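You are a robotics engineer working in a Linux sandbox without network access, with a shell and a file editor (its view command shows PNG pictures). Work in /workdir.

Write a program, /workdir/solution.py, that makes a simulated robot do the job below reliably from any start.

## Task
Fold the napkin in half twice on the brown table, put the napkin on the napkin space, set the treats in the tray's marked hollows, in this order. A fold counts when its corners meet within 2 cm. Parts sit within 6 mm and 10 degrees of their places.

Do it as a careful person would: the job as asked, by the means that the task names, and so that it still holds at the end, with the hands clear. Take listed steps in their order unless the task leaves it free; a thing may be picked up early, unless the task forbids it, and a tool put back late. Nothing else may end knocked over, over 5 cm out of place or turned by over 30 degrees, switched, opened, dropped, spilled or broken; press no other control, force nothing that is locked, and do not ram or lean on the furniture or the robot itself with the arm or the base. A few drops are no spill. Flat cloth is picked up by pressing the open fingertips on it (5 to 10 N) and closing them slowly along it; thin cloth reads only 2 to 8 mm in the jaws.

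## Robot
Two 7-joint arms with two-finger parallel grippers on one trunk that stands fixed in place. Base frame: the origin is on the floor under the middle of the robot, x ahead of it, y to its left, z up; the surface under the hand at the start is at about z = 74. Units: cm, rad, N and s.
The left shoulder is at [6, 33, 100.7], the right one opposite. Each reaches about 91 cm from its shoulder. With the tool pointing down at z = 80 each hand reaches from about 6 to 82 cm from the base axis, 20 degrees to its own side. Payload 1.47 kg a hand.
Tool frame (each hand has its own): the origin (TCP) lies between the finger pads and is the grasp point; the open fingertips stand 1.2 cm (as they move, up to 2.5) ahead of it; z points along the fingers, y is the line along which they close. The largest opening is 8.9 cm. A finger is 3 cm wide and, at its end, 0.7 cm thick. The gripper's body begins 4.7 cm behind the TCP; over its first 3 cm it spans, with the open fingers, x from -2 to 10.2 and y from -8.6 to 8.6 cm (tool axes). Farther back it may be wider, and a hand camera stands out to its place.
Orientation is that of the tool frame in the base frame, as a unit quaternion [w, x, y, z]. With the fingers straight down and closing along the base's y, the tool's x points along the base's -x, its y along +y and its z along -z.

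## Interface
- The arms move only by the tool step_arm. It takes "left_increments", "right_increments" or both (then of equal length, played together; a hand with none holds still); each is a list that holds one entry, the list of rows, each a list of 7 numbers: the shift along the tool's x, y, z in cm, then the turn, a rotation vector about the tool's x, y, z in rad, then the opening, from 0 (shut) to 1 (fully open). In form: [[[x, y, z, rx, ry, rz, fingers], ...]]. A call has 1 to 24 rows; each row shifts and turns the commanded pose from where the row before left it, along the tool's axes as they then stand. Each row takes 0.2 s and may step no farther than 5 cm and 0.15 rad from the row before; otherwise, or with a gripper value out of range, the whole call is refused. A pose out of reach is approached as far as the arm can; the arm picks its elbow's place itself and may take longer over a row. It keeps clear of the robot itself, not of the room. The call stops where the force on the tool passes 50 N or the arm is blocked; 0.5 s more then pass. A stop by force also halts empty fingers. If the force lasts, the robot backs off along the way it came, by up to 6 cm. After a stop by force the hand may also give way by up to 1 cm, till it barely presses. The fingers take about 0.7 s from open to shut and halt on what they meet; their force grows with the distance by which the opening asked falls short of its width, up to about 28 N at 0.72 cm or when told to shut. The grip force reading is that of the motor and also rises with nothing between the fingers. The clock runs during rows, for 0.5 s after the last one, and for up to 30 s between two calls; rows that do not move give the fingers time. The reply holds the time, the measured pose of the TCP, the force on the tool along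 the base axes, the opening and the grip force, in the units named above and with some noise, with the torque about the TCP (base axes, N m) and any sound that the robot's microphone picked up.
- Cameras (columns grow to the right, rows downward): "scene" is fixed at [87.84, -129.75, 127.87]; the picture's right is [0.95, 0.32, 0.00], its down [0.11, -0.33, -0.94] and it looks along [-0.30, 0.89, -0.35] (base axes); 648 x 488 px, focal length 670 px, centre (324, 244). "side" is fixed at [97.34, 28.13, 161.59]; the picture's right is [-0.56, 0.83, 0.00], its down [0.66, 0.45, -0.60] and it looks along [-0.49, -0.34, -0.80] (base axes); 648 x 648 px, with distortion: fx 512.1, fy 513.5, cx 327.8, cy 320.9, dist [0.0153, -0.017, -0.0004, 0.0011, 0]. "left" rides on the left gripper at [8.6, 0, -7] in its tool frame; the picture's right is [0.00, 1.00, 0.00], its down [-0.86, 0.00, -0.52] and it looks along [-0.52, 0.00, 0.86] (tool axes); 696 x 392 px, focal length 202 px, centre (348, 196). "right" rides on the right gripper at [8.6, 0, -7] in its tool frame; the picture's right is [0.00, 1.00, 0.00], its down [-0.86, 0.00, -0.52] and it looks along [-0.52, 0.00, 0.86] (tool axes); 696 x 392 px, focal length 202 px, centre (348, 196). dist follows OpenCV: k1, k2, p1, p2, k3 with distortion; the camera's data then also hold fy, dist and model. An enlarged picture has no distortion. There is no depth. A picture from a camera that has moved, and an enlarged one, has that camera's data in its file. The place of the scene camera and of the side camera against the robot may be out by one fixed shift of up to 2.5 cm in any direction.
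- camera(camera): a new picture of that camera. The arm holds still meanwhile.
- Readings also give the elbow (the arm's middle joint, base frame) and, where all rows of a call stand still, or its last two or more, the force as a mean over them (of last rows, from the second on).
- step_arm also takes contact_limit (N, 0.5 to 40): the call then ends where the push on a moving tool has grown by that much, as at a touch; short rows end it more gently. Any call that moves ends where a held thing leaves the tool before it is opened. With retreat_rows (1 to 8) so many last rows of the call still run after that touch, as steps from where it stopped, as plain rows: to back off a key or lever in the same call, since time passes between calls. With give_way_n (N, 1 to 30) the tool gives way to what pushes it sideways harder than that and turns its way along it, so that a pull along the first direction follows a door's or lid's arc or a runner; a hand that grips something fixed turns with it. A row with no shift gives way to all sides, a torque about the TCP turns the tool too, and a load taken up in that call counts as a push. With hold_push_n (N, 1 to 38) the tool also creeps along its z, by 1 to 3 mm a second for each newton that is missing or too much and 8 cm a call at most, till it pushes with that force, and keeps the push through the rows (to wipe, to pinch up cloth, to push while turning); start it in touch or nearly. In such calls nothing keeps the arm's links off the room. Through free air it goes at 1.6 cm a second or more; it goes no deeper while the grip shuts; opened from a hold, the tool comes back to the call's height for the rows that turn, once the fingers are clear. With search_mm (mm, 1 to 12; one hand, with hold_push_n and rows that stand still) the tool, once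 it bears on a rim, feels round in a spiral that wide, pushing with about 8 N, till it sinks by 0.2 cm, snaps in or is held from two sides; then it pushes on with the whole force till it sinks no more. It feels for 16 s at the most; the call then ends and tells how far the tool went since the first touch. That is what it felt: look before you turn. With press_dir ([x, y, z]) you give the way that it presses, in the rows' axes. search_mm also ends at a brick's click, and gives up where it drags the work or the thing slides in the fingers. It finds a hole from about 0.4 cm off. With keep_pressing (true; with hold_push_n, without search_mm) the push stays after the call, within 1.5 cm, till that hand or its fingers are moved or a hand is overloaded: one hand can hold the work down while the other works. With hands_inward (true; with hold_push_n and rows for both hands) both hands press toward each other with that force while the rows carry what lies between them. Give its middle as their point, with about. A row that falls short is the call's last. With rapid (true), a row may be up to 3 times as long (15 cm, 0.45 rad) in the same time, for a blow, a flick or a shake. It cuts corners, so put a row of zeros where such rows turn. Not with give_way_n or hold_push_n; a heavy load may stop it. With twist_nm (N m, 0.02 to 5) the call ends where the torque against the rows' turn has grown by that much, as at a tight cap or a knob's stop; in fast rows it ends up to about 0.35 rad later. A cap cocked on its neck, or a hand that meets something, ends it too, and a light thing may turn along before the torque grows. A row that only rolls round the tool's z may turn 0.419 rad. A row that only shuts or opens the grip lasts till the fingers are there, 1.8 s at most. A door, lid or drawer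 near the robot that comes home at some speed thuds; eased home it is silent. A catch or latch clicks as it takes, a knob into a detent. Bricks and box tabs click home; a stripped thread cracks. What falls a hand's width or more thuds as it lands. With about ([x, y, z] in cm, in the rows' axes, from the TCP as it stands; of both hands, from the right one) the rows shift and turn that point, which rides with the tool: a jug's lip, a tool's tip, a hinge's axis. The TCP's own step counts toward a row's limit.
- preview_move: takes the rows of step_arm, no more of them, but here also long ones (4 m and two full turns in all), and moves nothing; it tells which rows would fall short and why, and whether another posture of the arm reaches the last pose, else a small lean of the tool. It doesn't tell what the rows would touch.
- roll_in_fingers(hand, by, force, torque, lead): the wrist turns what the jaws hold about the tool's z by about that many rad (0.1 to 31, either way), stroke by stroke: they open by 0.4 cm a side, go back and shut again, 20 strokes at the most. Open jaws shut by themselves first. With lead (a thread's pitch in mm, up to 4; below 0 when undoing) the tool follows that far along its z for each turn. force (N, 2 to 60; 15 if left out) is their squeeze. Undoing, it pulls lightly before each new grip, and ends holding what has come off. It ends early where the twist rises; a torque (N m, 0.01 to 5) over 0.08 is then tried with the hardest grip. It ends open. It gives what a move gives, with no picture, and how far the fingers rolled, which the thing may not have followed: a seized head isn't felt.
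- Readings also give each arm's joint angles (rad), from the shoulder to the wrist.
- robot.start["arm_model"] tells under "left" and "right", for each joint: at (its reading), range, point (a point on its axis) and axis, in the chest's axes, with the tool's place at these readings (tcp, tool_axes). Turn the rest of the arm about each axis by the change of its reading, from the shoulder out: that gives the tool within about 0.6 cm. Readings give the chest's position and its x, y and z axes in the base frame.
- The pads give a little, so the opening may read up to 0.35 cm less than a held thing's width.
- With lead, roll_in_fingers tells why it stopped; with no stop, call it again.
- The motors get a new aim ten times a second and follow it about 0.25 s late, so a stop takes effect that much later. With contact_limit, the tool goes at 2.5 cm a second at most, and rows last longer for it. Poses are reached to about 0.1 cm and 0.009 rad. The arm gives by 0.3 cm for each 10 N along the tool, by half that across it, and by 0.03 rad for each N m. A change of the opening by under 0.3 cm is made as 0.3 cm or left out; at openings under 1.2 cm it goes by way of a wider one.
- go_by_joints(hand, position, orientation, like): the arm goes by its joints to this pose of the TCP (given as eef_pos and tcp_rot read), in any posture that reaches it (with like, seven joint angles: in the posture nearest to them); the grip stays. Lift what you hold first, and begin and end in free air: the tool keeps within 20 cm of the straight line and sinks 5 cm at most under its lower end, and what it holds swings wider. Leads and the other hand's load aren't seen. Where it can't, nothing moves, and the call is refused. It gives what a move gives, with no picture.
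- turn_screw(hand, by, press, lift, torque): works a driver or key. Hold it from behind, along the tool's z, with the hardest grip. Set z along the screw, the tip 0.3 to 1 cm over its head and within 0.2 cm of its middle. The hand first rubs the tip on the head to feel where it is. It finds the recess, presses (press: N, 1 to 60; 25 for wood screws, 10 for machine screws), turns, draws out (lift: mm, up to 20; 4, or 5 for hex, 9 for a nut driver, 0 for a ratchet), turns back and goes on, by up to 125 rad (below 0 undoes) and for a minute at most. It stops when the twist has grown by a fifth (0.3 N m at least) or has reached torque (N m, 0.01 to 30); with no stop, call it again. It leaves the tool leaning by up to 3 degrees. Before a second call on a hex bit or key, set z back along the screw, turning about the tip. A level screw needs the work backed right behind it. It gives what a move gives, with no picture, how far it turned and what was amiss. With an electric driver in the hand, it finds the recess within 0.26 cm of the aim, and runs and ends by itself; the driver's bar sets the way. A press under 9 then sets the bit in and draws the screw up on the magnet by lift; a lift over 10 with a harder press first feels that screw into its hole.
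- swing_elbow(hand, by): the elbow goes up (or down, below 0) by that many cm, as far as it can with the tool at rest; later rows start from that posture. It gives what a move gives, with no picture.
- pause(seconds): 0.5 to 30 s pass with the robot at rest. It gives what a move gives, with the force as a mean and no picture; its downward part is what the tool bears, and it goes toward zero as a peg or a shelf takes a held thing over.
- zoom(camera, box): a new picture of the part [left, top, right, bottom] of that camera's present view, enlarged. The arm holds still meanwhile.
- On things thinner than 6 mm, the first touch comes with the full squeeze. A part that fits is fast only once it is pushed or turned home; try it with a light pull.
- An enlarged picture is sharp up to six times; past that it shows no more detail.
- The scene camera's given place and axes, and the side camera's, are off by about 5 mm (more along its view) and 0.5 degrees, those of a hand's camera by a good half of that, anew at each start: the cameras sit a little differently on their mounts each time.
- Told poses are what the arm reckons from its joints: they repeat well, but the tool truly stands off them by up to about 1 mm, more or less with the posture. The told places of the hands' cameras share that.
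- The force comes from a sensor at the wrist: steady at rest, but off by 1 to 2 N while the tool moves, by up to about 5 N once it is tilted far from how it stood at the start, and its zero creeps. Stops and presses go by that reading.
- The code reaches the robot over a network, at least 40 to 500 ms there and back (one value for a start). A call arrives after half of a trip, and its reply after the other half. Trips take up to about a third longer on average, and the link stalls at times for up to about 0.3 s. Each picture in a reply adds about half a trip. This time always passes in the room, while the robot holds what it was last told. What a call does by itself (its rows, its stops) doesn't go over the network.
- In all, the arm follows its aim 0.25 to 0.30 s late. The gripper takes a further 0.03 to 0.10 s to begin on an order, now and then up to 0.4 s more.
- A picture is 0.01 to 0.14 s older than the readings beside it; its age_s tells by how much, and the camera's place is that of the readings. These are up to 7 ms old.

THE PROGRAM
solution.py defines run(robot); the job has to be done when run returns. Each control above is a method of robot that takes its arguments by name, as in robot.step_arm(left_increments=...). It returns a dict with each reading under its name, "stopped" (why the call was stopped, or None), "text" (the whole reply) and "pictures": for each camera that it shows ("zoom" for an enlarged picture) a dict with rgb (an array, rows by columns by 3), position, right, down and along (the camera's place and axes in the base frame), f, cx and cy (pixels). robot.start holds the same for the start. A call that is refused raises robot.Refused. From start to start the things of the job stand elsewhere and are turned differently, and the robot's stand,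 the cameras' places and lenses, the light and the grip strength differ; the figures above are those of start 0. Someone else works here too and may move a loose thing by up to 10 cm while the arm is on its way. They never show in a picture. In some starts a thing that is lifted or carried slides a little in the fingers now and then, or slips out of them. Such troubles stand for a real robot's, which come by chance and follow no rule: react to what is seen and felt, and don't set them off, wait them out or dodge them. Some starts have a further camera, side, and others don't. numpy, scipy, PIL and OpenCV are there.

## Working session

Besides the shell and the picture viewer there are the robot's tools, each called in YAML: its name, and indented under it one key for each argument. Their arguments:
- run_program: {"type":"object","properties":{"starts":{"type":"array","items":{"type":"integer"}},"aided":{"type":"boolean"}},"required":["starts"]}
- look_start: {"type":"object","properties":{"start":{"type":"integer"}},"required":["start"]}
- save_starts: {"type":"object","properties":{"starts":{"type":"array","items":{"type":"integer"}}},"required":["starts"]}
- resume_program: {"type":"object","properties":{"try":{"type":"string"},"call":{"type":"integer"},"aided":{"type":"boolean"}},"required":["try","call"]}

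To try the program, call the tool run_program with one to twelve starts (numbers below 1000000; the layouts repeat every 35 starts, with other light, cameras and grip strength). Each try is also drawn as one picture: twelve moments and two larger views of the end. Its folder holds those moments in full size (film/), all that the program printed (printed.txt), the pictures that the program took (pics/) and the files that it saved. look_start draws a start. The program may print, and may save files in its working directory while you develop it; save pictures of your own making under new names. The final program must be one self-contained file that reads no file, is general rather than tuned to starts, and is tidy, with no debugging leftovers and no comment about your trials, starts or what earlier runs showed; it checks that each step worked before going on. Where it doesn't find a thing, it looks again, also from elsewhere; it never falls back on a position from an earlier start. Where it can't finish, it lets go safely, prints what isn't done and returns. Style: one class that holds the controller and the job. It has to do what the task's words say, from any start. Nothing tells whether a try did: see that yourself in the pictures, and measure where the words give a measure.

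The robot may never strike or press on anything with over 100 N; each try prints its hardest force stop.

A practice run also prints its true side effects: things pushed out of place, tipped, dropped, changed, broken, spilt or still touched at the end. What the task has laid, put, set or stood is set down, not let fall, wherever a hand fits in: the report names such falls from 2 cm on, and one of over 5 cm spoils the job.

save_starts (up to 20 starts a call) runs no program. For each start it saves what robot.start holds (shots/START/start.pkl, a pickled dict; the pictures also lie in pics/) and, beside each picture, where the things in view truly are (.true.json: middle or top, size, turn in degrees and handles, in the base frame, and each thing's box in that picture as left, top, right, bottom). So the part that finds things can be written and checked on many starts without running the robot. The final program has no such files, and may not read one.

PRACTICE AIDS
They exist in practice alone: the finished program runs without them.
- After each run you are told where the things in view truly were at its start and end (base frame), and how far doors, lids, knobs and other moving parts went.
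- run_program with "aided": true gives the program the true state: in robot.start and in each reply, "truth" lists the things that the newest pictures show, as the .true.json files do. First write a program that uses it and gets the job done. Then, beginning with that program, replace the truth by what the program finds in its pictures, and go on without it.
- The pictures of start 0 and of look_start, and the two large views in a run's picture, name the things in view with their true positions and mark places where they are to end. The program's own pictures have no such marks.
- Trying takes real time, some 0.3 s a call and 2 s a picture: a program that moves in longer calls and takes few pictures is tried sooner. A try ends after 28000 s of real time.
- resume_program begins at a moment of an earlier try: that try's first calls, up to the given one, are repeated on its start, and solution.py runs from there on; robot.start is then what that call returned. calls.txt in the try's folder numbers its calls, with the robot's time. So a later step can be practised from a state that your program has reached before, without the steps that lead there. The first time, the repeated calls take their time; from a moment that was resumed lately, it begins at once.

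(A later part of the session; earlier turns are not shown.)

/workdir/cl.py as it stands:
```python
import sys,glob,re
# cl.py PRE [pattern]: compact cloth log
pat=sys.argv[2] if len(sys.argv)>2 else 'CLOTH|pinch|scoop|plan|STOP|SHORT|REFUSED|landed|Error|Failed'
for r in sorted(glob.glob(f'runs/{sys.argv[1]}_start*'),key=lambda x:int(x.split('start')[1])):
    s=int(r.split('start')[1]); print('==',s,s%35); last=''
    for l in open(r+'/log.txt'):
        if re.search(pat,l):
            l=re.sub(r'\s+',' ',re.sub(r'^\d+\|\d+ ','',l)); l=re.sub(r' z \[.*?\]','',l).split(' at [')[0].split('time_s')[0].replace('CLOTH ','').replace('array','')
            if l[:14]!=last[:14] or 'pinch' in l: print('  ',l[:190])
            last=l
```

run_program:
  starts: [140,176,213,249,145,181,218,254,152,188,224,263]
  aided: true

```text
start 140: the program ran to its end; ended at 112 s after 44 calls; force stops 0; side effects: none; picture: runs/034_start140/film.png
truly, at the start (base frame, cm): napkin middle [50.6, 17.4, 74.2], its own corners [[34.8, 33.2, 74.0], [34.2, 2.1, 74.0], [66.2, 1.1, 74.1], [66.8, 33.1, 74.0]], 100% lying open; brown table top [66.0, -5.0, 74.0], turned -90.0 degrees; napkin space top [47.1, -22.0, 74.8], turned -94.0 degrees; wooden treat tray middle [46.5, -31.1, 74.9], turned -94.0 degrees; small milk bottle middle [65.7, -58.3, 79.2], turned 145.0 degrees; mince pie middle [78.3, -30.0, 75.4], turned -69.0 degrees; small orange middle [68.8, -30.3, 76.2], turned 134.0 degrees; small apple middle [78.0, -13.7, 76.4], turned -91.0 degrees; carrot middle [64.8, -11.9, 75.1], turned 25.0 degrees
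truly, at the end (base frame, cm): napkin middle [47.3, -22.0, 75.4], its own corners [[40.2, -29.8, 75.9], [39.5, -28.5, 75.7], [40.0, -29.1, 74.8], [40.2, -28.6, 75.7]], 22% lying open; brown table top [66.0, -5.0, 74.0], turned -90.0 degrees; napkin space top [47.1, -22.0, 74.8], turned -94.0 degrees; wooden treat tray middle [46.5, -31.1, 74.9], turned -94.0 degrees; small milk bottle middle [65.7, -58.3, 79.2], turned 145.0 degrees; mince pie middle [78.3, -30.0, 75.4], turned -69.0 degrees; small orange middle [68.8, -30.3, 76.2], turned 134.0 degrees; small apple middle [78.0, -13.7, 76.4], turned -91.0 degrees; carrot middle [64.8, -11.9, 75.1], turned 25.0 degrees
0 0 strip 0.7 square 1.5 square 1.5 tray 1.5

start 176: the program ran to its end; ended at 117 s after 45 calls; force stops 0; side effects: none; picture: runs/034_start176/film.png
truly, at the start (base frame, cm): napkin middle [60.2, 21.5, 74.2], its own corners [[44.2, 37.1, 74.0], [44.1, 6.0, 74.0], [76.0, 5.5, 74.1], [76.1, 37.4, 74.0]], 100% lying open; brown table top [66.0, 0.0, 74.0], turned -90.0 degrees; napkin space top [48.7, -19.2, 74.8], turned -96.0 degrees; wooden treat tray middle [47.8, -28.3, 74.9], turned -96.0 degrees; small milk bottle middle [67.2, -16.0, 79.2], turned 75.0 degrees; mince pie middle [55.4, 0.3, 75.4], turned 78.0 degrees; small orange middle [66.8, -49.7, 76.2], turned 23.0 degrees; small apple middle [85.2, -27.5, 76.4], turned -6.0 degrees; carrot middle [74.0, -5.0, 75.1], turned 7.0 degrees
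truly, at the end (base frame, cm): napkin middle [49.0, -19.1, 75.2], its own corners [[40.9, -26.4, 74.8], [42.2, -25.7, 74.9], [42.0, -26.3, 74.8], [40.8, -25.1, 75.1]], 22% lying open; brown table top [66.0, 0.0, 74.0], turned -90.0 degrees; napkin space top [48.7, -19.2, 74.8], turned -96.0 degrees; wooden treat tray middle [47.8, -28.3, 74.9], turned -96.0 degrees; small milk bottle middle [67.2, -16.0, 79.2], turned 75.0 degrees; mince pie middle [55.4, 0.3, 75.4], turned 78.0 degrees; small orange middle [66.8, -49.7, 76.2], turned 23.0 degrees; small apple middle [85.2, -27.5, 76.4], turned -6.0 degrees; carrot middle [74.0, -5.0, 75.1], turned 7.0 degrees
-0.9 0 strip 0.7 square 1.2 square 1.2 tray 1.7

start 213: the program ran to its end; ended at 117 s after 45 calls; force stops 0; side effects: none; picture: runs/034_start213/film.png
truly, at the start (base frame, cm): napkin middle [44.7, 30.1, 74.2], its own corners [[27.3, 44.2, 74.0], [30.0, 13.2, 74.0], [61.9, 15.6, 74.1], [59.2, 47.4, 74.0]], 100% lying open; brown table top [61.0, 5.0, 74.0], turned -90.0 degrees; napkin space top [42.1, -15.2, 74.8], turned -92.0 degrees; wooden treat tray middle [41.8, -24.3, 74.9], turned -92.0 degrees; small milk bottle middle [68.8, -18.4, 79.2], turned 52.0 degrees; mince pie middle [59.8, -11.5, 75.4], turned -129.0 degrees; small orange middle [69.5, -33.1, 76.2], turned 64.0 degrees; small apple middle [73.4, 6.1, 76.4], turned -31.0 degrees; carrot middle [64.9, 1.6, 75.1], turned 8.0 degrees; blue greeting card middle [87.0, 17.0, 79.3], turned -81.0 degrees; green greeting card middle [87.0, 33.0, 79.3], turned -96.0 degrees
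truly, at the end (base frame, cm): napkin middle [41.1, -15.3, 75.4], its own corners [[32.5, -21.3, 74.8], [32.6, -19.6, 75.0], [32.3, -20.4, 74.8], [35.2, -21.8, 75.1]], 20% lying open; brown table top [61.0, 5.0, 74.0], turned -90.0 degrees; napkin space top [42.1, -15.2, 74.8], turned -92.0 degrees; wooden treat tray middle [41.8, -24.3, 74.9], turned -92.0 degrees; small milk bottle middle [68.8, -18.4, 79.2], turned 52.0 degrees; mince pie middle [59.8, -11.5, 75.4], turned -129.0 degrees; small orange middle [69.5, -33.1, 76.2], turned 64.0 degrees; small apple middle [73.4, 6.1, 76.4], turned -31.0 degrees; carrot middle [64.9, 1.6, 75.1], turned 8.0 degrees
0 2.5 strip 0.9 square 1.1 square 1.1 tray 3.4

start 249: the program ran to its end; ended at 111 s after 45 calls; force stops 0; side effects: none; picture: runs/034_start249/film.png
truly, at the start (base frame, cm): napkin middle [47.6, 19.6, 74.2], its own corners [[37.4, 39.5, 74.0], [27.4, 10.0, 74.0], [57.5, -0.6, 74.1], [67.8, 29.7, 74.0]], 100% lying open; brown table top [61.0, -5.0, 74.0], turned -90.0 degrees; napkin space top [41.6, -18.1, 74.8], turned -90.0 degrees; wooden treat tray middle [41.6, -27.2, 74.9], turned -90.0 degrees; small milk bottle middle [67.2, -25.6, 79.2], turned 177.0 degrees; mince pie middle [73.5, -44.6, 75.4], turned 123.0 degrees; small orange middle [60.3, -48.5, 76.2], turned 57.0 degrees; small apple middle [58.7, -37.7, 76.4], turned -168.0 degrees; carrot middle [69.2, -11.1, 75.1], turned 17.0 degrees
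truly, at the end (base frame, cm): napkin middle [41.3, -18.3, 75.4], its own corners [[33.9, -25.7, 74.8], [33.4, -24.3, 74.9], [33.9, -25.2, 74.8], [34.1, -24.8, 75.0]], 21% lying open; brown table top [61.0, -5.0, 74.0], turned -90.0 degrees; napkin space top [41.6, -18.1, 74.8], turned -90.0 degrees; wooden treat tray middle [41.6, -27.2, 74.9], turned -90.0 degrees; small milk bottle middle [67.2, -25.6, 79.2], turned 177.0 degrees; mince pie middle [73.5, -44.6, 75.4], turned 123.0 degrees; small orange middle [60.3, -48.5, 76.2], turned 57.0 degrees; small apple middle [58.7, -37.7, 76.4], turned -168.0 degrees; carrot middle [69.2, -11.1, 75.1], turned 17.0 degrees
-0.9 2.5 strip 0.6 square 0.9 square 0.9 tray 1.5

start 145: the program ran to its end; ended at 122 s after 45 calls; force stops 0; side effects: none; picture: runs/034_start145/film.png
truly, at the start (base frame, cm): napkin middle [58.3, 21.1, 74.2], its own corners [[47.5, 40.7, 74.0], [38.4, 11.0, 74.0], [68.8, 1.2, 74.1], [78.2, 31.7, 74.0]], 100% lying open; brown table top [71.0, -5.0, 74.0], turned -90.0 degrees; napkin space top [52.2, -12.9, 74.8], turned -90.0 degrees; wooden treat tray middle [52.3, -22.0, 74.9], turned -90.0 degrees; small milk bottle middle [65.3, -48.9, 79.2], turned -101.0 degrees; mince pie middle [85.8, -33.3, 75.4], turned -131.0 degrees; small orange middle [77.8, -24.0, 76.2], turned -39.0 degrees; small apple middle [67.6, -60.7, 76.4], turned 44.0 degrees; carrot middle [68.9, -15.4, 75.1], turned -10.0 degrees
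truly, at the end (base frame, cm): napkin middle [52.4, -12.6, 75.2], its own corners [[44.8, -20.3, 74.8], [46.8, -20.0, 74.9], [46.5, -20.4, 74.8], [44.6, -19.4, 74.9]], 22% lying open; brown table top [71.0, -5.0, 74.0], turned -90.0 degrees; napkin space top [52.2, -12.9, 74.8], turned -90.0 degrees; wooden treat tray middle [52.3, -22.0, 74.9], turned -90.0 degrees; small milk bottle middle [65.3, -48.9, 79.2], turned -101.0 degrees; mince pie middle [85.8, -33.3, 75.4], turned -131.0 degrees; small orange middle [77.8, -24.0, 76.2], turned -39.0 degrees; small apple middle [67.6, -60.7, 76.4], turned 44.0 degrees; carrot middle [68.9, -15.4, 75.1], turned -10.0 degrees
0 0 strip 0.5 square 2.3 square 2.3 tray 2.3

start 181: the program ran to its end; ended at 133 s after 45 calls; force stops 0; side effects: none; picture: runs/034_start181/film.png
truly, at the start (base frame, cm): napkin middle [46.8, 30.6, 74.2], its own corners [[32.1, 47.5, 74.0], [29.4, 16.5, 74.0], [61.3, 13.3, 74.1], [64.0, 45.1, 74.0]], 100% lying open; brown table top [61.0, 5.0, 74.0], turned -90.0 degrees; napkin space top [43.3, -34.4, 74.8], turned 94.0 degrees; wooden treat tray middle [42.7, -25.3, 74.9], turned 94.0 degrees; small milk bottle middle [65.0, -17.1, 79.2], turned -48.0 degrees; mince pie middle [49.6, 4.1, 75.4], turned 103.0 degrees; small orange middle [67.1, -28.0, 76.2], turned 45.0 degrees; small apple middle [72.4, -2.2, 76.4], turned 96.0 degrees; carrot middle [65.1, 0.5, 75.1], turned -9.0 degrees
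truly, at the end (base frame, cm): napkin middle [43.7, -34.3, 75.4], its own corners [[38.3, -42.6, 75.1], [38.9, -42.4, 75.1], [37.8, -42.8, 74.8], [37.8, -41.5, 75.0]], 20% lying open; brown table top [61.0, 5.0, 74.0], turned -90.0 degrees; napkin space top [43.3, -34.4, 74.8], turned 94.0 degrees; wooden treat tray middle [42.7, -25.3, 74.9], turned 94.0 degrees; small milk bottle middle [65.0, -17.1, 79.2], turned -48.0 degrees; mince pie middle [49.6, 4.1, 75.4], turned 103.0 degrees; small orange middle [67.1, -28.0, 76.2], turned 45.0 degrees; small apple middle [72.4, -2.2, 76.4], turned 96.0 degrees; carrot middle [65.1, 0.5, 75.1], turned -9.0 degrees
-0.9 0 strip 0.4 square 0.9 square 0.9 tray 1.4

start 218: the program ran to its end; ended at 107 s after 44 calls; force stops 0; side effects: none; picture: runs/034_start218/film.png
truly, at the start (base frame, cm): napkin middle [52.6, 33.0, 74.2], its own corners [[36.1, 48.1, 74.0], [37.0, 17.0, 74.0], [68.9, 17.5, 74.1], [68.0, 49.4, 74.0]], 100% lying open; brown table top [61.0, 10.0, 74.0], turned -90.0 degrees; napkin space top [41.5, -7.9, 74.8], turned -89.0 degrees; wooden treat tray middle [41.7, -17.0, 74.9], turned -89.0 degrees; small milk bottle middle [73.7, -14.9, 79.2], turned -47.0 degrees; mince pie middle [62.7, -14.3, 75.4], turned -149.0 degrees; small orange middle [74.8, -29.2, 76.2], turned 154.0 degrees; small apple middle [75.5, 5.7, 76.4], turned 9.0 degrees; carrot middle [65.5, -0.8, 75.1], turned 36.0 degrees; blue greeting card middle [87.0, 22.0, 79.3], turned -81.0 degrees; green greeting card middle [87.0, 38.0, 79.3], turned -96.0 degrees
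truly, at the end (base frame, cm): napkin middle [40.7, -7.8, 75.4], its own corners [[33.0, -14.8, 75.1], [32.4, -13.6, 74.9], [31.9, -13.7, 74.8], [35.0, -14.6, 75.1]], 21% lying open; brown table top [61.0, 10.0, 74.0], turned -90.0 degrees; napkin space top [41.5, -7.9, 74.8], turned -89.0 degrees; wooden treat tray middle [41.7, -17.0, 74.9], turned -89.0 degrees; small milk bottle middle [73.7, -14.9, 79.2], turned -47.0 degrees; mince pie middle [62.7, -14.3, 75.4], turned -149.0 degrees; small orange middle [74.8, -29.2, 76.2], turned 154.0 degrees; small apple middle [75.5, 5.7, 76.4], turned 9.0 degrees; carrot middle [65.5, -0.8, 75.1], turned 36.0 degrees
0 2.5 strip 0.4 square 2.5 square 2.5 tray 3.2

start 254: the program ran to its end; ended at 108 s after 44 calls; force stops 0; side effects: none; picture: runs/034_start254/film.png
truly, at the start (base frame, cm): napkin middle [44.9, 19.4, 74.2], its own corners [[28.7, 34.8, 74.0], [29.0, 3.7, 74.0], [60.9, 3.6, 74.1], [60.6, 35.5, 74.0]], 100% lying open; brown table top [61.0, -5.0, 74.0], turned -90.0 degrees; napkin space top [40.6, -24.9, 74.8], turned -90.0 degrees; wooden treat tray middle [40.6, -34.0, 74.9], turned -90.0 degrees; small milk bottle middle [58.3, -16.3, 79.2], turned -78.0 degrees; mince pie middle [67.8, -21.0, 75.4], turned -178.0 degrees; small orange middle [61.1, -39.9, 76.2], turned 114.0 degrees; small apple middle [58.9, -31.1, 76.4], turned -89.0 degrees; carrot middle [68.6, -6.7, 75.1], turned 22.0 degrees
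truly, at the end (base frame, cm): napkin middle [40.1, -25.2, 75.4], its own corners [[33.1, -33.2, 74.8], [32.7, -31.3, 75.0], [32.6, -32.2, 74.8], [32.7, -31.3, 75.2]], 21% lying open; brown table top [61.0, -5.0, 74.0], turned -90.0 degrees; napkin space top [40.6, -24.9, 74.8], turned -90.0 degrees; wooden treat tray middle [40.6, -34.0, 74.9], turned -90.0 degrees; small milk bottle middle [58.3, -16.3, 79.2], turned -78.0 degrees; mince pie middle [67.8, -21.0, 75.4], turned -178.0 degrees; small orange middle [61.1, -39.9, 76.2], turned 114.0 degrees; small apple middle [58.9, -31.1, 76.4], turned -89.0 degrees; carrot middle [68.6, -6.7, 75.1], turned 22.0 degrees
-0.9 2.5 strip 0.4 square 1.1 square 1.1 tray 2.0

start 152: the program ran to its end; ended at 116 s after 46 calls; force stops 0; side effects: none; picture: runs/034_start152/film.png
truly, at the start (base frame, cm): napkin middle [48.8, 35.9, 74.2], its own corners [[31.1, 49.6, 74.0], [34.5, 18.6, 74.0], [66.4, 21.8, 74.1], [62.8, 53.5, 74.0]], 100% lying open; brown table top [66.0, 10.0, 74.0], turned -90.0 degrees; napkin space top [44.3, 1.4, 74.8], turned -89.0 degrees; wooden treat tray middle [44.5, -7.8, 74.9], turned -89.0 degrees; small milk bottle middle [81.0, -2.7, 79.2], turned -122.0 degrees; mince pie middle [78.7, -17.0, 75.4], turned -76.0 degrees; small orange middle [61.8, -37.7, 76.2], turned 35.0 degrees; small apple middle [66.8, -17.0, 76.4], turned 43.0 degrees; carrot middle [67.4, -1.9, 75.1], turned 27.0 degrees
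truly, at the end (base frame, cm): napkin middle [44.6, 1.1, 75.3], its own corners [[37.4, -6.8, 74.8], [38.2, -6.7, 74.8], [39.3, -7.1, 74.8], [38.6, -6.2, 75.0]], 21% lying open; brown table top [66.0, 10.0, 74.0], turned -90.0 degrees; napkin space top [44.3, 1.4, 74.8], turned -89.0 degrees; wooden treat tray middle [44.5, -7.8, 74.9], turned -89.0 degrees; small milk bottle middle [81.0, -2.7, 79.2], turned -122.0 degrees; mince pie middle [78.7, -17.0, 75.4], turned -76.0 degrees; small orange middle [61.8, -37.7, 76.2], turned 35.0 degrees; small apple middle [66.8, -17.0, 76.4], turned 43.0 degrees; carrot middle [67.4, -1.9, 75.1], turned 27.0 degrees
0 0 strip 0.4 square 1.3 square 1.3 tray 1.9

start 188: the program ran to its end; ended at 127 s after 45 calls; force stops 0; side effects: none; picture: runs/034_start188/film.png
truly, at the start (base frame, cm): napkin middle [45.9, 22.8, 74.2], its own corners [[30.1, 38.6, 74.0], [29.5, 7.5, 74.0], [61.5, 6.5, 74.1], [62.1, 38.5, 74.0]], 100% lying open; brown table top [61.0, 0.0, 74.0], turned -90.0 degrees; napkin space top [40.8, -21.6, 74.8], turned -90.0 degrees; wooden treat tray middle [40.9, -30.7, 74.9], turned -90.0 degrees; small milk bottle middle [57.3, -31.9, 79.2], turned -167.0 degrees; mince pie middle [74.8, -19.9, 75.4], turned 97.0 degrees; small orange middle [61.0, -40.3, 76.2], turned 40.0 degrees; small apple middle [59.8, -19.2, 76.4], turned -102.0 degrees; carrot middle [59.8, -5.9, 75.1], turned -30.0 degrees
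truly, at the end (base frame, cm): napkin middle [41.1, -21.0, 75.4], its own corners [[34.6, -29.1, 74.8], [37.1, -28.7, 75.2], [35.8, -28.3, 74.8], [34.2, -28.4, 74.9]], 21% lying open; brown table top [61.0, 0.0, 74.0], turned -90.0 degrees; napkin space top [40.8, -21.6, 74.8], turned -90.0 degrees; wooden treat tray middle [40.9, -30.7, 74.9], turned -90.0 degrees; small milk bottle middle [57.3, -31.9, 79.2], turned -167.0 degrees; mince pie middle [74.8, -19.9, 75.4], turned 97.0 degrees; small orange middle [61.0, -40.3, 76.2], turned 40.0 degrees; small apple middle [59.8, -19.2, 76.4], turned -102.0 degrees; carrot middle [59.8, -5.9, 75.1], turned -30.0 degrees
-0.9 0 strip 0.6 square 1.7 square 1.7 tray 2.9

start 224: the program ran to its end; ended at 110 s after 44 calls; force stops 0; side effects: none; picture: runs/034_start224/film.png
truly, at the start (base frame, cm): napkin middle [47.5, 26.0, 74.2], its own corners [[34.6, 44.2, 74.0], [28.8, 13.7, 74.0], [60.2, 7.4, 74.1], [66.1, 38.8, 74.0]], 100% lying open; brown table top [61.0, 0.0, 74.0], turned -90.0 degrees; napkin space top [43.9, -17.7, 74.8], turned -93.0 degrees; wooden treat tray middle [43.4, -26.9, 74.9], turned -93.0 degrees; small milk bottle middle [63.8, -13.6, 79.2], turned -92.0 degrees; mince pie middle [62.2, -44.2, 75.4], turned -171.0 degrees; small orange middle [53.1, -54.2, 76.2], turned -42.0 degrees; small apple middle [70.8, -23.1, 76.4], turned -31.0 degrees; carrot middle [66.3, -2.9, 75.1], turned 2.0 degrees
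truly, at the end (base frame, cm): napkin middle [42.8, -18.1, 75.3], its own corners [[33.9, -23.8, 74.8], [35.5, -23.7, 74.8], [35.4, -23.6, 74.8], [34.7, -23.4, 74.9]], 21% lying open; brown table top [61.0, 0.0, 74.0], turned -90.0 degrees; napkin space top [43.9, -17.7, 74.8], turned -93.0 degrees; wooden treat tray middle [43.4, -26.9, 74.9], turned -93.0 degrees; small milk bottle middle [63.8, -13.6, 79.2], turned -92.0 degrees; mince pie middle [62.2, -44.2, 75.4], turned -171.0 degrees; small orange middle [53.1, -54.2, 76.2], turned -42.0 degrees; small apple middle [70.8, -23.1, 76.4], turned -31.0 degrees; carrot middle [66.3, -2.9, 75.1], turned 2.0 degrees
0 2.5 strip 0.5 square 1.6 square 1.6 tray 1.6

start 263: the program ran to its end; ended at 108 s after 44 calls; force stops 0; side effects: none; picture: runs/034_start263/film.png
truly, at the start (base frame, cm): napkin middle [42.7, 30.2, 74.2], its own corners [[23.0, 40.9, 74.0], [31.4, 10.9, 74.0], [62.3, 19.1, 74.1], [53.7, 49.9, 74.0]], 100% lying open; brown table top [56.0, 5.0, 74.0], turned -90.0 degrees; napkin space top [37.4, -9.1, 74.8], turned -85.0 degrees; wooden treat tray middle [38.1, -18.2, 74.9], turned -85.0 degrees; small milk bottle middle [69.4, -10.7, 79.2], turned -25.0 degrees; mince pie middle [66.5, -23.6, 75.4], turned 91.0 degrees; small orange middle [62.7, -36.8, 76.2], turned -39.0 degrees; small apple middle [59.6, -9.9, 76.4], turned 60.0 degrees; carrot middle [57.7, 1.5, 75.1], turned -1.0 degrees; white greeting card middle [82.0, -41.0, 79.3], turned -106.0 degrees
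truly, at the end (base frame, cm): napkin middle [37.0, -9.6, 75.2], its own corners [[30.7, -18.1, 74.8], [30.1, -16.4, 74.9], [30.1, -17.2, 74.8], [30.5, -17.0, 75.0]], 22% lying open; brown table top [56.0, 5.0, 74.0], turned -90.0 degrees; napkin space top [37.4, -9.1, 74.8], turned -85.0 degrees; wooden treat tray middle [38.1, -18.2, 74.9], turned -85.0 degrees; small milk bottle middle [69.4, -10.7, 79.2], turned -25.0 degrees; mince pie middle [66.5, -23.6, 75.4], turned 91.0 degrees; small orange middle [62.7, -36.8, 76.2], turned -39.0 degrees; small apple middle [59.6, -9.9, 76.4], turned 60.0 degrees; carrot middle [57.7, 1.5, 75.1], turned -1.0 degrees
-0.9 2.5 strip 0.6 square 1.2 square 1.2 tray 1.8
```

```bash
cd /workdir; python stats.py 034 | cut -c1-200; python cl.py 034 'VAR|CLOTH (sq|tray)|SHORT|STOP|REFU|scoop' | sed 's/ open .*//' | grep -v 'SHORT.*-0.[0-9]\])}' | cut -c1-150
```

```text
== 034 -0.90 0
strip  n3 along [-0.47 -0.43] sd [ 0.17  0.12] across [-0.10  0.00] sd [ 0.00  0.22] gaps 0.7 0.4 0.6
square n3 along [-0.55  0.08  0.25  0.22] sd [ 0.27  0.19  0.41  0.22] across [ 0.27 -0.50  0.10  0.13] sd [ 0.12  0.41  0.17  0.33] gaps 1.2 0.9 1.8
tray   n3 along [-0.43  0.01 -0.16  0.57] sd [ 0.15  0.15  0.34  0.25] across [ 0.40 -1.03 -0.13  0.77] sd [ 0.36  0.47  0.41  0.36] gaps 1.7 1.4 2.9
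== 034 -0.90 2.50
strip  n3 along [-0.37 -0.50] sd [ 0.12  0.08] across [ 0.00  0.13] sd [ 0.22  0.12] gaps 0.6 0.4 0.6
square n3 along [-0.56  0.41 -0.06  0.21] sd [ 0.07  0.10  0.14  0.17] across [-0.02  0.18  0.02 -0.18] sd [ 0.05  0.12  0.05  0.12] gaps 0.9 1.1 1.2
tray   n3 along [-0.94  0.73 -0.14  0.36] sd [ 0.20  0.04  0.08  0.24] across [-0.22  0.22  0.12 -0.12] sd [ 0.10  0.15  0.14  0.14] gaps 1.5 2.0 1.8
== 034 0 0
strip  n3 along [-0.30 -0.53] sd [ 0.16  0.17] across [-0.07  0.13] sd [ 0.24  0.12] gaps 0.7 0.5 0.4
square n3 along [-0.56  0.11  0.11  0.34] sd [ 0.25  0.30  0.03  0.10] across [ 0.34 -0.19 -0.36  0.21] sd [ 0.46  0.73  0.33  0.55] gaps 1.5 2.3 1.3
tray   n3 along [-0.38  0.18 -0.28  0.48] sd [ 0.31  0.22  0.13  0.10] across [ 0.53 -0.14 -0.61  0.23] sd [ 0.57  0.71  0.38  0.60] gaps 1.5 2.3 1.9
== 034 0 2.50
strip  n3 along [-0.43 -0.43] sd [ 0.12  0.05] across [ 0.10  0.17] sd [ 0.16  0.09] gaps 0.9 0.4 0.6
square n3 along [-0.62  0.25  0.28  0.08] sd [ 0.08  0.25  0.16  0.30] across [ 0.10 -0.07  0.27 -0.30] sd [ 0.42  0.53  0.75  0.86] gaps 1.1 2.5 1.6
tray   n1 along [-0.25 -0.05  0.05  0.25] sd [ 0.00  0.00  0.00  0.00] across [ 0.90 -0.70 -0.40  0.20] sd [ 0.00  0.00  0.00  0.00] gaps 3.4 3.2 1.6
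== 140 0
   VAR 0 0 
   square gap 1.49 along [-9.4 -8. -8.4 -8.2] across [7.2 7.8 7.6 7.4] top 76.30
   scoop 0.21 
   tray gap 1.49 along [-9.3 -8. -8.6 -8.1] across [7.2 8. 7.4 7.3] top 77.90
== 145 5
   VAR 0 0 
   square gap 2.30 along [-8.6 -8.5 -8.2 -7.8] across [8.5 6.5 7.2 8.7] top 76.40
   scoop 0.32 
   tray gap 2.28 along [-8.7 -8.4 -8.8 -7.8] across [8.2 6.2 6.5 8.4] top 77.00
== 152 12
   VAR 0 0 
   square gap 1.28 along [-9. -8.5 -8.4 -8.3] across [7.8 7.6 6.6 7. ] top 77.40
   scoop 0.20 
   tray gap 1.92 along [-8.8 -8.7 -9.1 -8.3] across [8. 7.2 6.1 6.8] top 78.40
== 176 1
   VAR -0.90 0 
   square gap 1.20 along [-9.1 -7.9 -8.1 -7.9] across [7.9 7.5 7.7 8.1] top 76.10
   scoop 0.25 
   tray gap 1.72 along [-9.1 -8.3 -8.9 -7.8] across [7.9 6.7 6.9 8.2] top 76.70
== 181 6
   VAR -0.90 0 
   square gap 0.90 along [-8.4 -8.2 -8.4 -7.8] across [8.3 7.8 8. 7.6] top 76.20
   scoop 0.23 
   tray gap 1.42 along [-8.9 -8.8 -9.1 -7.9] across [6.6 6. 7.1 7. ] top 78.80
== 188 13
   VAR -0.90 0 
   square gap 1.75 along [-8.7 -8.2 -7.3 -8.2] across [8. 6.6 8. 8.1] top 76.70
   scoop 0.23 
   tray gap 2.93 along [-9.1 -8.7 -8.3 -8.4] across [7.1 4.6 6. 7.5] top 78.00
== 213 3
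   VAR 0 2.50 
   square gap 1.08 along [-8.8 -7.7 -7.9 -8.2] across [7.9 7.9 8.4 7.6] top 76.40
   scoop 0.20 
   tray gap 3.41 along [-7.3 -5.6 -6.4 -7.7] across [9. 9. 9.3 6.3] top 78.50
== 218 8
   VAR 0 2.50 
   square gap 2.52 along [-9.1 -8. -7.9 -8.6] across [7.3 8.2 8.7 6.3] top 76.90
   scoop 0.23 
   tray gap 3.24 along [-7.9 -6.7 -6.7 -7.7] across [8.5 9. 9.6 6.5] top 78.40
== 224 14
   VAR 0 2.50 
   square gap 1.60 along [-8.4 -8. -7.8 -7.4] across [8.9 7.5 7.5 9. ] top 75.70
   scoop 0.29 
   tray gap 1.60 along [-7.2 -7. -6.9 -6.7] across [9.2 7.6 7.9 8.5] top 78.60
== 249 4
   VAR -0.90 2.50 
   square gap 0.93 along [-8.8 -8. -8.3 -8.2] across [7.8 8.1 7.7 7.4] top 76.00
   scoop 0.19 
   tray gap 1.49 along [-8.4 -7. -7.9 -7.5] across [8. 8.5 8. 7.8] top 77.10
== 254 9
   VAR -0.90 2.50 
   square gap 1.06 along [-8.8 -7.9 -8.5 -7.8] across [7.8 8. 7.9 7.7] top 76.70
   scoop 0.20 
   tray gap 1.96 along [-9. -7.1 -8. -7.1] across [7.6 8. 8.1 8. ] top 78.30
== 263 18
   VAR -0.90 2.50 
   square gap 1.21 along [-8.8 -7.6 -8.1 -8.1] across [7.9 8. 8. 7.9] top 75.80
   scoop 0.23 
   tray gap 1.81 along [-8.9 -7.2 -8. -7.8] across [7.7 8.1 8.2 7.8] top 76.60
```

```bash
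cd /workdir && ls && wc -l src/*.py exp/*.py && cat build.py && cat src/a_head.py
```

```text
__pycache__
ana.py
build.py
cl.py
core.py
counter.txt
data.py
dev.py
exp
kin.py
mont.py
mounts.pkl
pics
prep.py
runs
shots
solution.py
src
start0
stats.py
t1.py
t2.py
t3.py
t4.py
t5.py
t6.py
tools_truth.py
tplan.py
tv.py
v
  235 src/a_head.py
  123 src/b_motion.py
   68 src/c_camera.py
   58 src/d_napkin_vision.py
  100 src/e_thing_vision.py
   58 src/f_survey.py
  192 src/g_cloth.py
  212 src/h_treats.py
   33 src/i_job.py
    7 exp/cloth.py
   26 exp/collect.py
   76 exp/devbase.py
   26 exp/full.py
   24 exp/lay.py
   19 exp/pie.py
   33 exp/quick.py
   17 exp/relay_.py
   38 exp/s1.py
   60 exp/s2.py
   50 exp/s3.py
   12 exp/treats.py
   12 exp/varA.py
 1479 total
import sys,glob
core=''.join(open(f).read() for f in sorted(glob.glob('/workdir/src/*.py')))
open('/workdir/core.py','w').write(core)
tail=''.join(open(f).read() for f in ['/workdir/exp/devbase.py']+sys.argv[1:]) if len(sys.argv)>1 else ''
open('/workdir/solution.py','w').write(core+tail)
"""Fold a napkin twice, lay it on its space in the tray, then set the treats in their hollows."""
import itertools
from collections import namedtuple

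import cv2
import numpy as np
from scipy import ndimage, optimize
from scipy.spatial.transform import Rotation

HANDS = ('left', 'right')
UP = np.array([0., 0., 1.])
TABLE = 74.0
FULL_OPENING = 8.89
CAMERA_IN_TOOL = np.array([8.6, 0., -7.])
CLEAR_RAY = np.array([-0.24, 0., 0.97])  # middle of the view that the fingers leave free (tool axes)
REST_POSTURE = np.array([0., 0., 0., 2., 0., 1., 0.])
HANDY = np.array([42., 12.])  # where both hands work with ease
MOUNT_ERROR = np.array([0.25, 0.25, 0.3, 0.005, 0.005, 0.005])  # usual shift and turn of a hand camera

NAPKIN, PITCH, BAND = 32.0, 6.4, 1.8  # side, and spacing and width of its green bands


class Failed(Exception):
    """A step could not be done."""


def heading(degrees):
    return np.array([np.cos(np.radians(degrees)), np.sin(np.radians(degrees)), 0.])


def bearing(v):
    return np.degrees(np.arctan2(v[1], v[0]))


def wrap(degrees, period=360.):
    return (degrees + period / 2) % period - period / 2


def at(point, z):
    return np.array([point[0], point[1], z], float)


def apart(a, b):
    return np.hypot(a[0] - b[0], a[1] - b[1])


def turn(axis, degrees):
    return Rotation.from_rotvec(np.asarray(axis) * np.radians(degrees)).as_matrix()


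def leaning(toward, degrees):
    """Rotation that tips the hand's body toward a bearing."""
    return turn(heading(toward + 90), degrees)


def pointing_down(camera_side):
    """Tool axes with the fingers straight down and the camera on the given bearing."""
    return np.stack([heading(camera_side), heading(camera_side - 90), -UP], axis=1)


def tip_ahead(opening):
    """How far the fingertips stand ahead of the TCP."""
    return np.interp(opening, [0, 3, 4.5, 6, 7, 8, 8.9], [2.5, 2.47, 2.36, 2.15, 1.9, 1.6, 1.2])


def redness(rgb):
    return (rgb[..., 0] - rgb[..., 1]) / (rgb[..., 0] + rgb[..., 1] + 20)


def plaid(along, across):
    """The napkin's redness at these distances from a crossing of its bands."""
    band = [np.clip(0.5 + 5 * (BAND / 2 - np.abs(wrap(d, PITCH))), 0, 1) for d in (along[:, None], across[None, :])]
    return (0.6 - np.maximum(*band)).astype(np.float32)


def best_match(image, template):
    """Correlation of the template's best fit and the (row, column) of its middle there."""
    scores = cv2.matchTemplate(np.nan_to_num(image, nan=0.15), template, cv2.TM_CCOEFF_NORMED)
    row, column = np.unravel_index(scores.argmax(), scores.shape)
    scores = np.pad(scores, 1, mode='reflect')
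    lines = scores[row:row + 3, column + 1], scores[row + 1, column:column + 3]
    fraction = [0.5 * (a - c) / min(a - 2 * b + c, -1e-6) for a, b, c in lines]
    return scores.max(), np.array([row, column]) + fraction + (np.array(template.shape) - 1) / 2


def place_of(places, index):
    return places[0, 0] + index[0] * (places[1, 0] - places[0, 0]) + index[1] * (places[0, 1] - places[0, 0])


def brightness(rgb):
    return np.log(rgb[..., 1] + rgb[..., 2] + 40)


def warmth(rgb):
    return np.log(np.maximum(rgb[..., 0] - rgb[..., 2], 0) + 40)


def depth_of_colour(rgb):
    return 2 * np.log((rgb[..., 0] + 20) / (rgb[..., 1] + rgb[..., 2] + 40))


def ring(radius, sign=1, centre=(0, 0)):
    """Outline rows (x, y, nx, ny); the normals point inward for sign 1."""
    out = np.array([heading(a)[:2] for a in np.arange(0, 360, 10)])
    return np.c_[centre + radius * out, -sign * out]


def polygon(corners, sign=1):
    """Outline rows of a counter-clockwise polygon."""
    rows = []
    for a, b in zip(np.array(corners, float), np.roll(corners, -1, axis=0)):
        length = np.linalg.norm(b - a)
        normal = sign * np.array([a[1] - b[1], b[0] - a[0]]) / length
        count = int(np.ceil(length / 0.6))
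        rows += [np.r_[a + (b - a) * (n + 0.5) / count, normal] for n in range(count)]
    return np.array(rows)


def rectangle(length, width, sign=1, centre=(0, 0)):
    return polygon(np.array([(-1, -1), (1, -1), (1, 1), (-1, 1)]) * [length / 2, width / 2] + centre, sign)


def placed(local, centre, angle):
    """Points given along and to the left of a bearing, in the base frame."""
    local = np.asarray(local, float)
    return centre + local[..., :1] * heading(angle) + local[..., 1:2] * heading(angle + 90)


def outside(points, centre, angle, size):
    """How far points lie outside a rectangle; below zero within it."""
    local = (points - centre) @ np.c_[heading(angle), heading(angle + 90)]
    return (np.abs(local) - np.divide(size, 2)).max(-1)


# How the hands hold a crease. half: half their spacing; splay: how far each leans outward
# length: cloth that hangs from the fingertips; tilt: their lean as it touches down
# drag, tail: how far it is drawn along while and after it is lowered
Hold = namedtuple('Hold', 'half splay back_to_back length tilt drag tail')
CARRYING = Hold(0.0, {'right': 0}, False, 13.8, 25, 2.5, 1.8)

# size, result: the napkin before and after; offsets: of each pinch from its even place; marks: the crossings by them
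# least: what the jaws read with all layers in them; direction, lean: how it is best laid down
# behind: where its middle then lies from the fingertips; quarter: the turn from there to its new bearing
Fold = namedtuple('Fold', 'hold size result offsets marks opening least direction lean behind quarter')
OPEN, STRIP, SQUARE = (NAPKIN, NAPKIN), (NAPKIN, NAPKIN / 2), (NAPKIN / 2, NAPKIN / 2)
FIRST_FOLD = Fold(Hold(14.0, {'left': 0, 'right': 0}, False, 13.7, 15, 2.0, 0.7), OPEN, STRIP,
                  {'left': (-0.08, 0), 'right': (-0.17, 0)}, {'left': -12.8, 'right': 12.8}, 4.6, 0.08, 110, 35, 5.3, 90)
SECOND_FOLD = Fold(Hold(5.7, {'left': 12, 'right': 12}, True, 11.55, 25, 3.5, 3.0), STRIP, SQUARE,
                   {'left': (-0.6, 0.3), 'right': (-0.6, 0.3)}, {'left': -1.6, 'right': 4.8}, FULL_OPENING, 0.18, 200, 0, 2.9, 0)


def on_crease(hold, middle, toward, lean=0., opening=None):
    """Waypoint with the shut fingertips on a crease that is to be laid down toward a bearing."""
    waypoint = {}
    for hand, splay in hold.splay.items():
        side = toward + (90 if hand == 'right' else -90)
        axes = leaning(toward, lean) @ leaning(side, splay) @ pointing_down(side if hold.back_to_back else toward - 90)
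        tip = middle + hold.half * heading(side) + 1.5 * np.sin(np.radians(splay)) * UP
        waypoint[hand] = tip - tip_ahead(0) * axes[:, 2], axes, opening
    return waypoint


def laying(hold, start, toward, end, direction, lean, height=0.):
    """(fingertips, bearing, lean) by which cloth is lifted at start, carried hanging and laid flat, ending at end."""
    forward, run = heading(direction), hold.length + hold.drag
    touch = end - (run + hold.tail) * forward
    hanging = touch - 1.5 * forward + (hold.length + 2) * UP
    steps = [(at(start + share * (hanging - start), max(hanging[2], height)), toward + share * (direction - toward),
              hold.tilt * share ** 2) for share in np.linspace(0, 1, 9)] + [(hanging, direction, hold.tilt)]
    for share in np.linspace(0, 1, 9):
        tip = touch + run * (1 - (1 - share) ** 1.4) * forward + np.interp(share, (0, 1), (hold.length - 0.3, 1.5)) * UP
        steps.append((tip, direction, np.interp(share, (0.3, 0.9), (hold.tilt, lean))))
    return steps + [(end + z * UP, direction, lean) for z in (1.5, 1 + lean / 150)]


def leaving(tip, toward, lean):
    """(fingertips, bearing, lean, opening) by which a crease that has been laid down is let go."""
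    steps = [(tip, toward, lean, opening) for opening in np.interp(range(4), (0, 2), (1.3, 4 - lean / 16))]
    return steps + [(tip + ahead * heading(toward) + rise * UP, toward, lean * (rise < 5), None)
                    for ahead, rise in ((2, 1.8), (2 + lean / 25, 3.7), (3 + lean / 25, 12))]


def scooping(middle, toward, ahead, opening, rise=0., lean=40):
    """Waypoint with the lower fingertip just off the table, this far from the napkin's middle toward its crease."""
    axes = leaning(toward, lean) @ pointing_down(toward - 90)
    lip = at(middle + ahead * heading(toward), TABLE + 0.08 + 0.7 * np.sin(np.radians(lean)) + rise)
    return {'right': (lip + axes[:, 1] * opening / 2 - axes[:, 2] * tip_ahead(opening), axes, opening)}


# outline, level: what is seen from above and how high it lies; turns: the bearings to try for it
# tint: green's share between blue and red; squeeze: opening asked of the jaws; grip: height of the fingertips
Treat = namedtuple('Treat', 'outline level turns features least tint width squeeze height grip hollow')
CARROT_SIDE = [(-5.8, 0.9), (-4.6, 1.26), (1.2, 1.15), (4.95, 0.85), (5.9, 0.28)]
CARROT = polygon([(x, -y) for x, y in CARROT_SIDE] + CARROT_SIDE[::-1])
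PIE = np.r_[ring(2.13, -1), polygon([heading(36 * n)[:2] * (0.95 if n % 2 else 2.0) for n in range(10)])]
TREATS = {
    'carrot': Treat(CARROT, 1.1, range(0, 360, 6), [warmth], 0.78, (0.2, 0.6), 2.3, 1.5, 2.5, 0.2, (4.43, 0.)),
    'pie': Treat(PIE, 2.7, range(0, 72, 9), [brightness], 0.55, None, 5.4, 4.9, 2.9, 1.25, (9.62, -4.5)),
    'apple': Treat(ring(2.77), 2.6, [0], [redness, depth_of_colour], 0.5, (-0.6, 0.18), 5.5, 4.7, 4.8, 1.3, (17.03, -4.5)),
    'orange': Treat(ring(2.8), 2.2, [0], [warmth, depth_of_colour], 0.55, (0.2, 0.8), 5.5, 4.7, 4.4, 1.25, (17.03, 6.2)),
    'milk': Treat(ring(1.62), 10.2, [0], [redness, depth_of_colour], 0.6, (-0.6, 0.18), 4.8, 4.0, 10.4, 4.0, (9.62, 6.2)),
}
TRAY_TOP, TRAY_FLOOR, TRAY_SIZE = TABLE + 1.8, TABLE + 0.8, (41.3, 23.0)
NAPKIN_SPACE, SPACE_SIDE = (-9.15, 0.), 20.85
TRAY_FRAME = np.r_[rectangle(*TRAY_SIZE), rectangle(SPACE_SIDE, SPACE_SIDE, -1, NAPKIN_SPACE),
                   rectangle(3.2, 14, -1, TREATS['carrot'].hollow)]
HOLLOWS = {name: ring(radius, -1, TREATS[name].hollow)
           for name, radius in (('pie', 2.6), ('apple', 2.4), ('orange', 2.4), ('milk', 2.55))}


def in_hand_boxes(opening):
    """The room that a hand takes, as (lowest, highest) corners in the tool's axes."""
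    return np.array([((-1.5, -opening / 2 - 1.0, -1), (1.5, opening / 2 + 1.0, 2.5)),
                     ((-2, -opening / 2 - 2.5, -4), (2, opening / 2 + 2.5, -1)),
                     ((-2, -8.6, -11), (2, 8.6, -4)),
                     ((2, -3, -13), (10.5, 3, -4.7)),
                     ((-4.5, -6.5, -26), (4.5, 6.5, -7.7))])


def surface(name, centre, angle):
    """Points on the sides and top of a treat whose outline lies at this place."""
    treat = TREATS[name]
    shape = CARROT if name == 'carrot' else ring(treat.width / 2)
    sections = [(1, treat.level), (0.6, treat.height)]
    if name == 'milk':
        sections = [(1, 2), (1, 4), (1, 6), (0.8, 8), (0.7, treat.height)]
    return np.concatenate([placed(size * shape[::2, :2], centre + (z - treat.level) * UP, angle)
                           for size, z in sections])


def clearance(position, axes, opening, obstacles):
    local = ((obstacles - position) @ axes)[:, None]
    low, high = in_hand_boxes(opening).transpose(1, 0, 2)
    return np.linalg.norm(np.maximum(np.maximum(low - local, local - high), 0), axis=2).min(initial=99)
```

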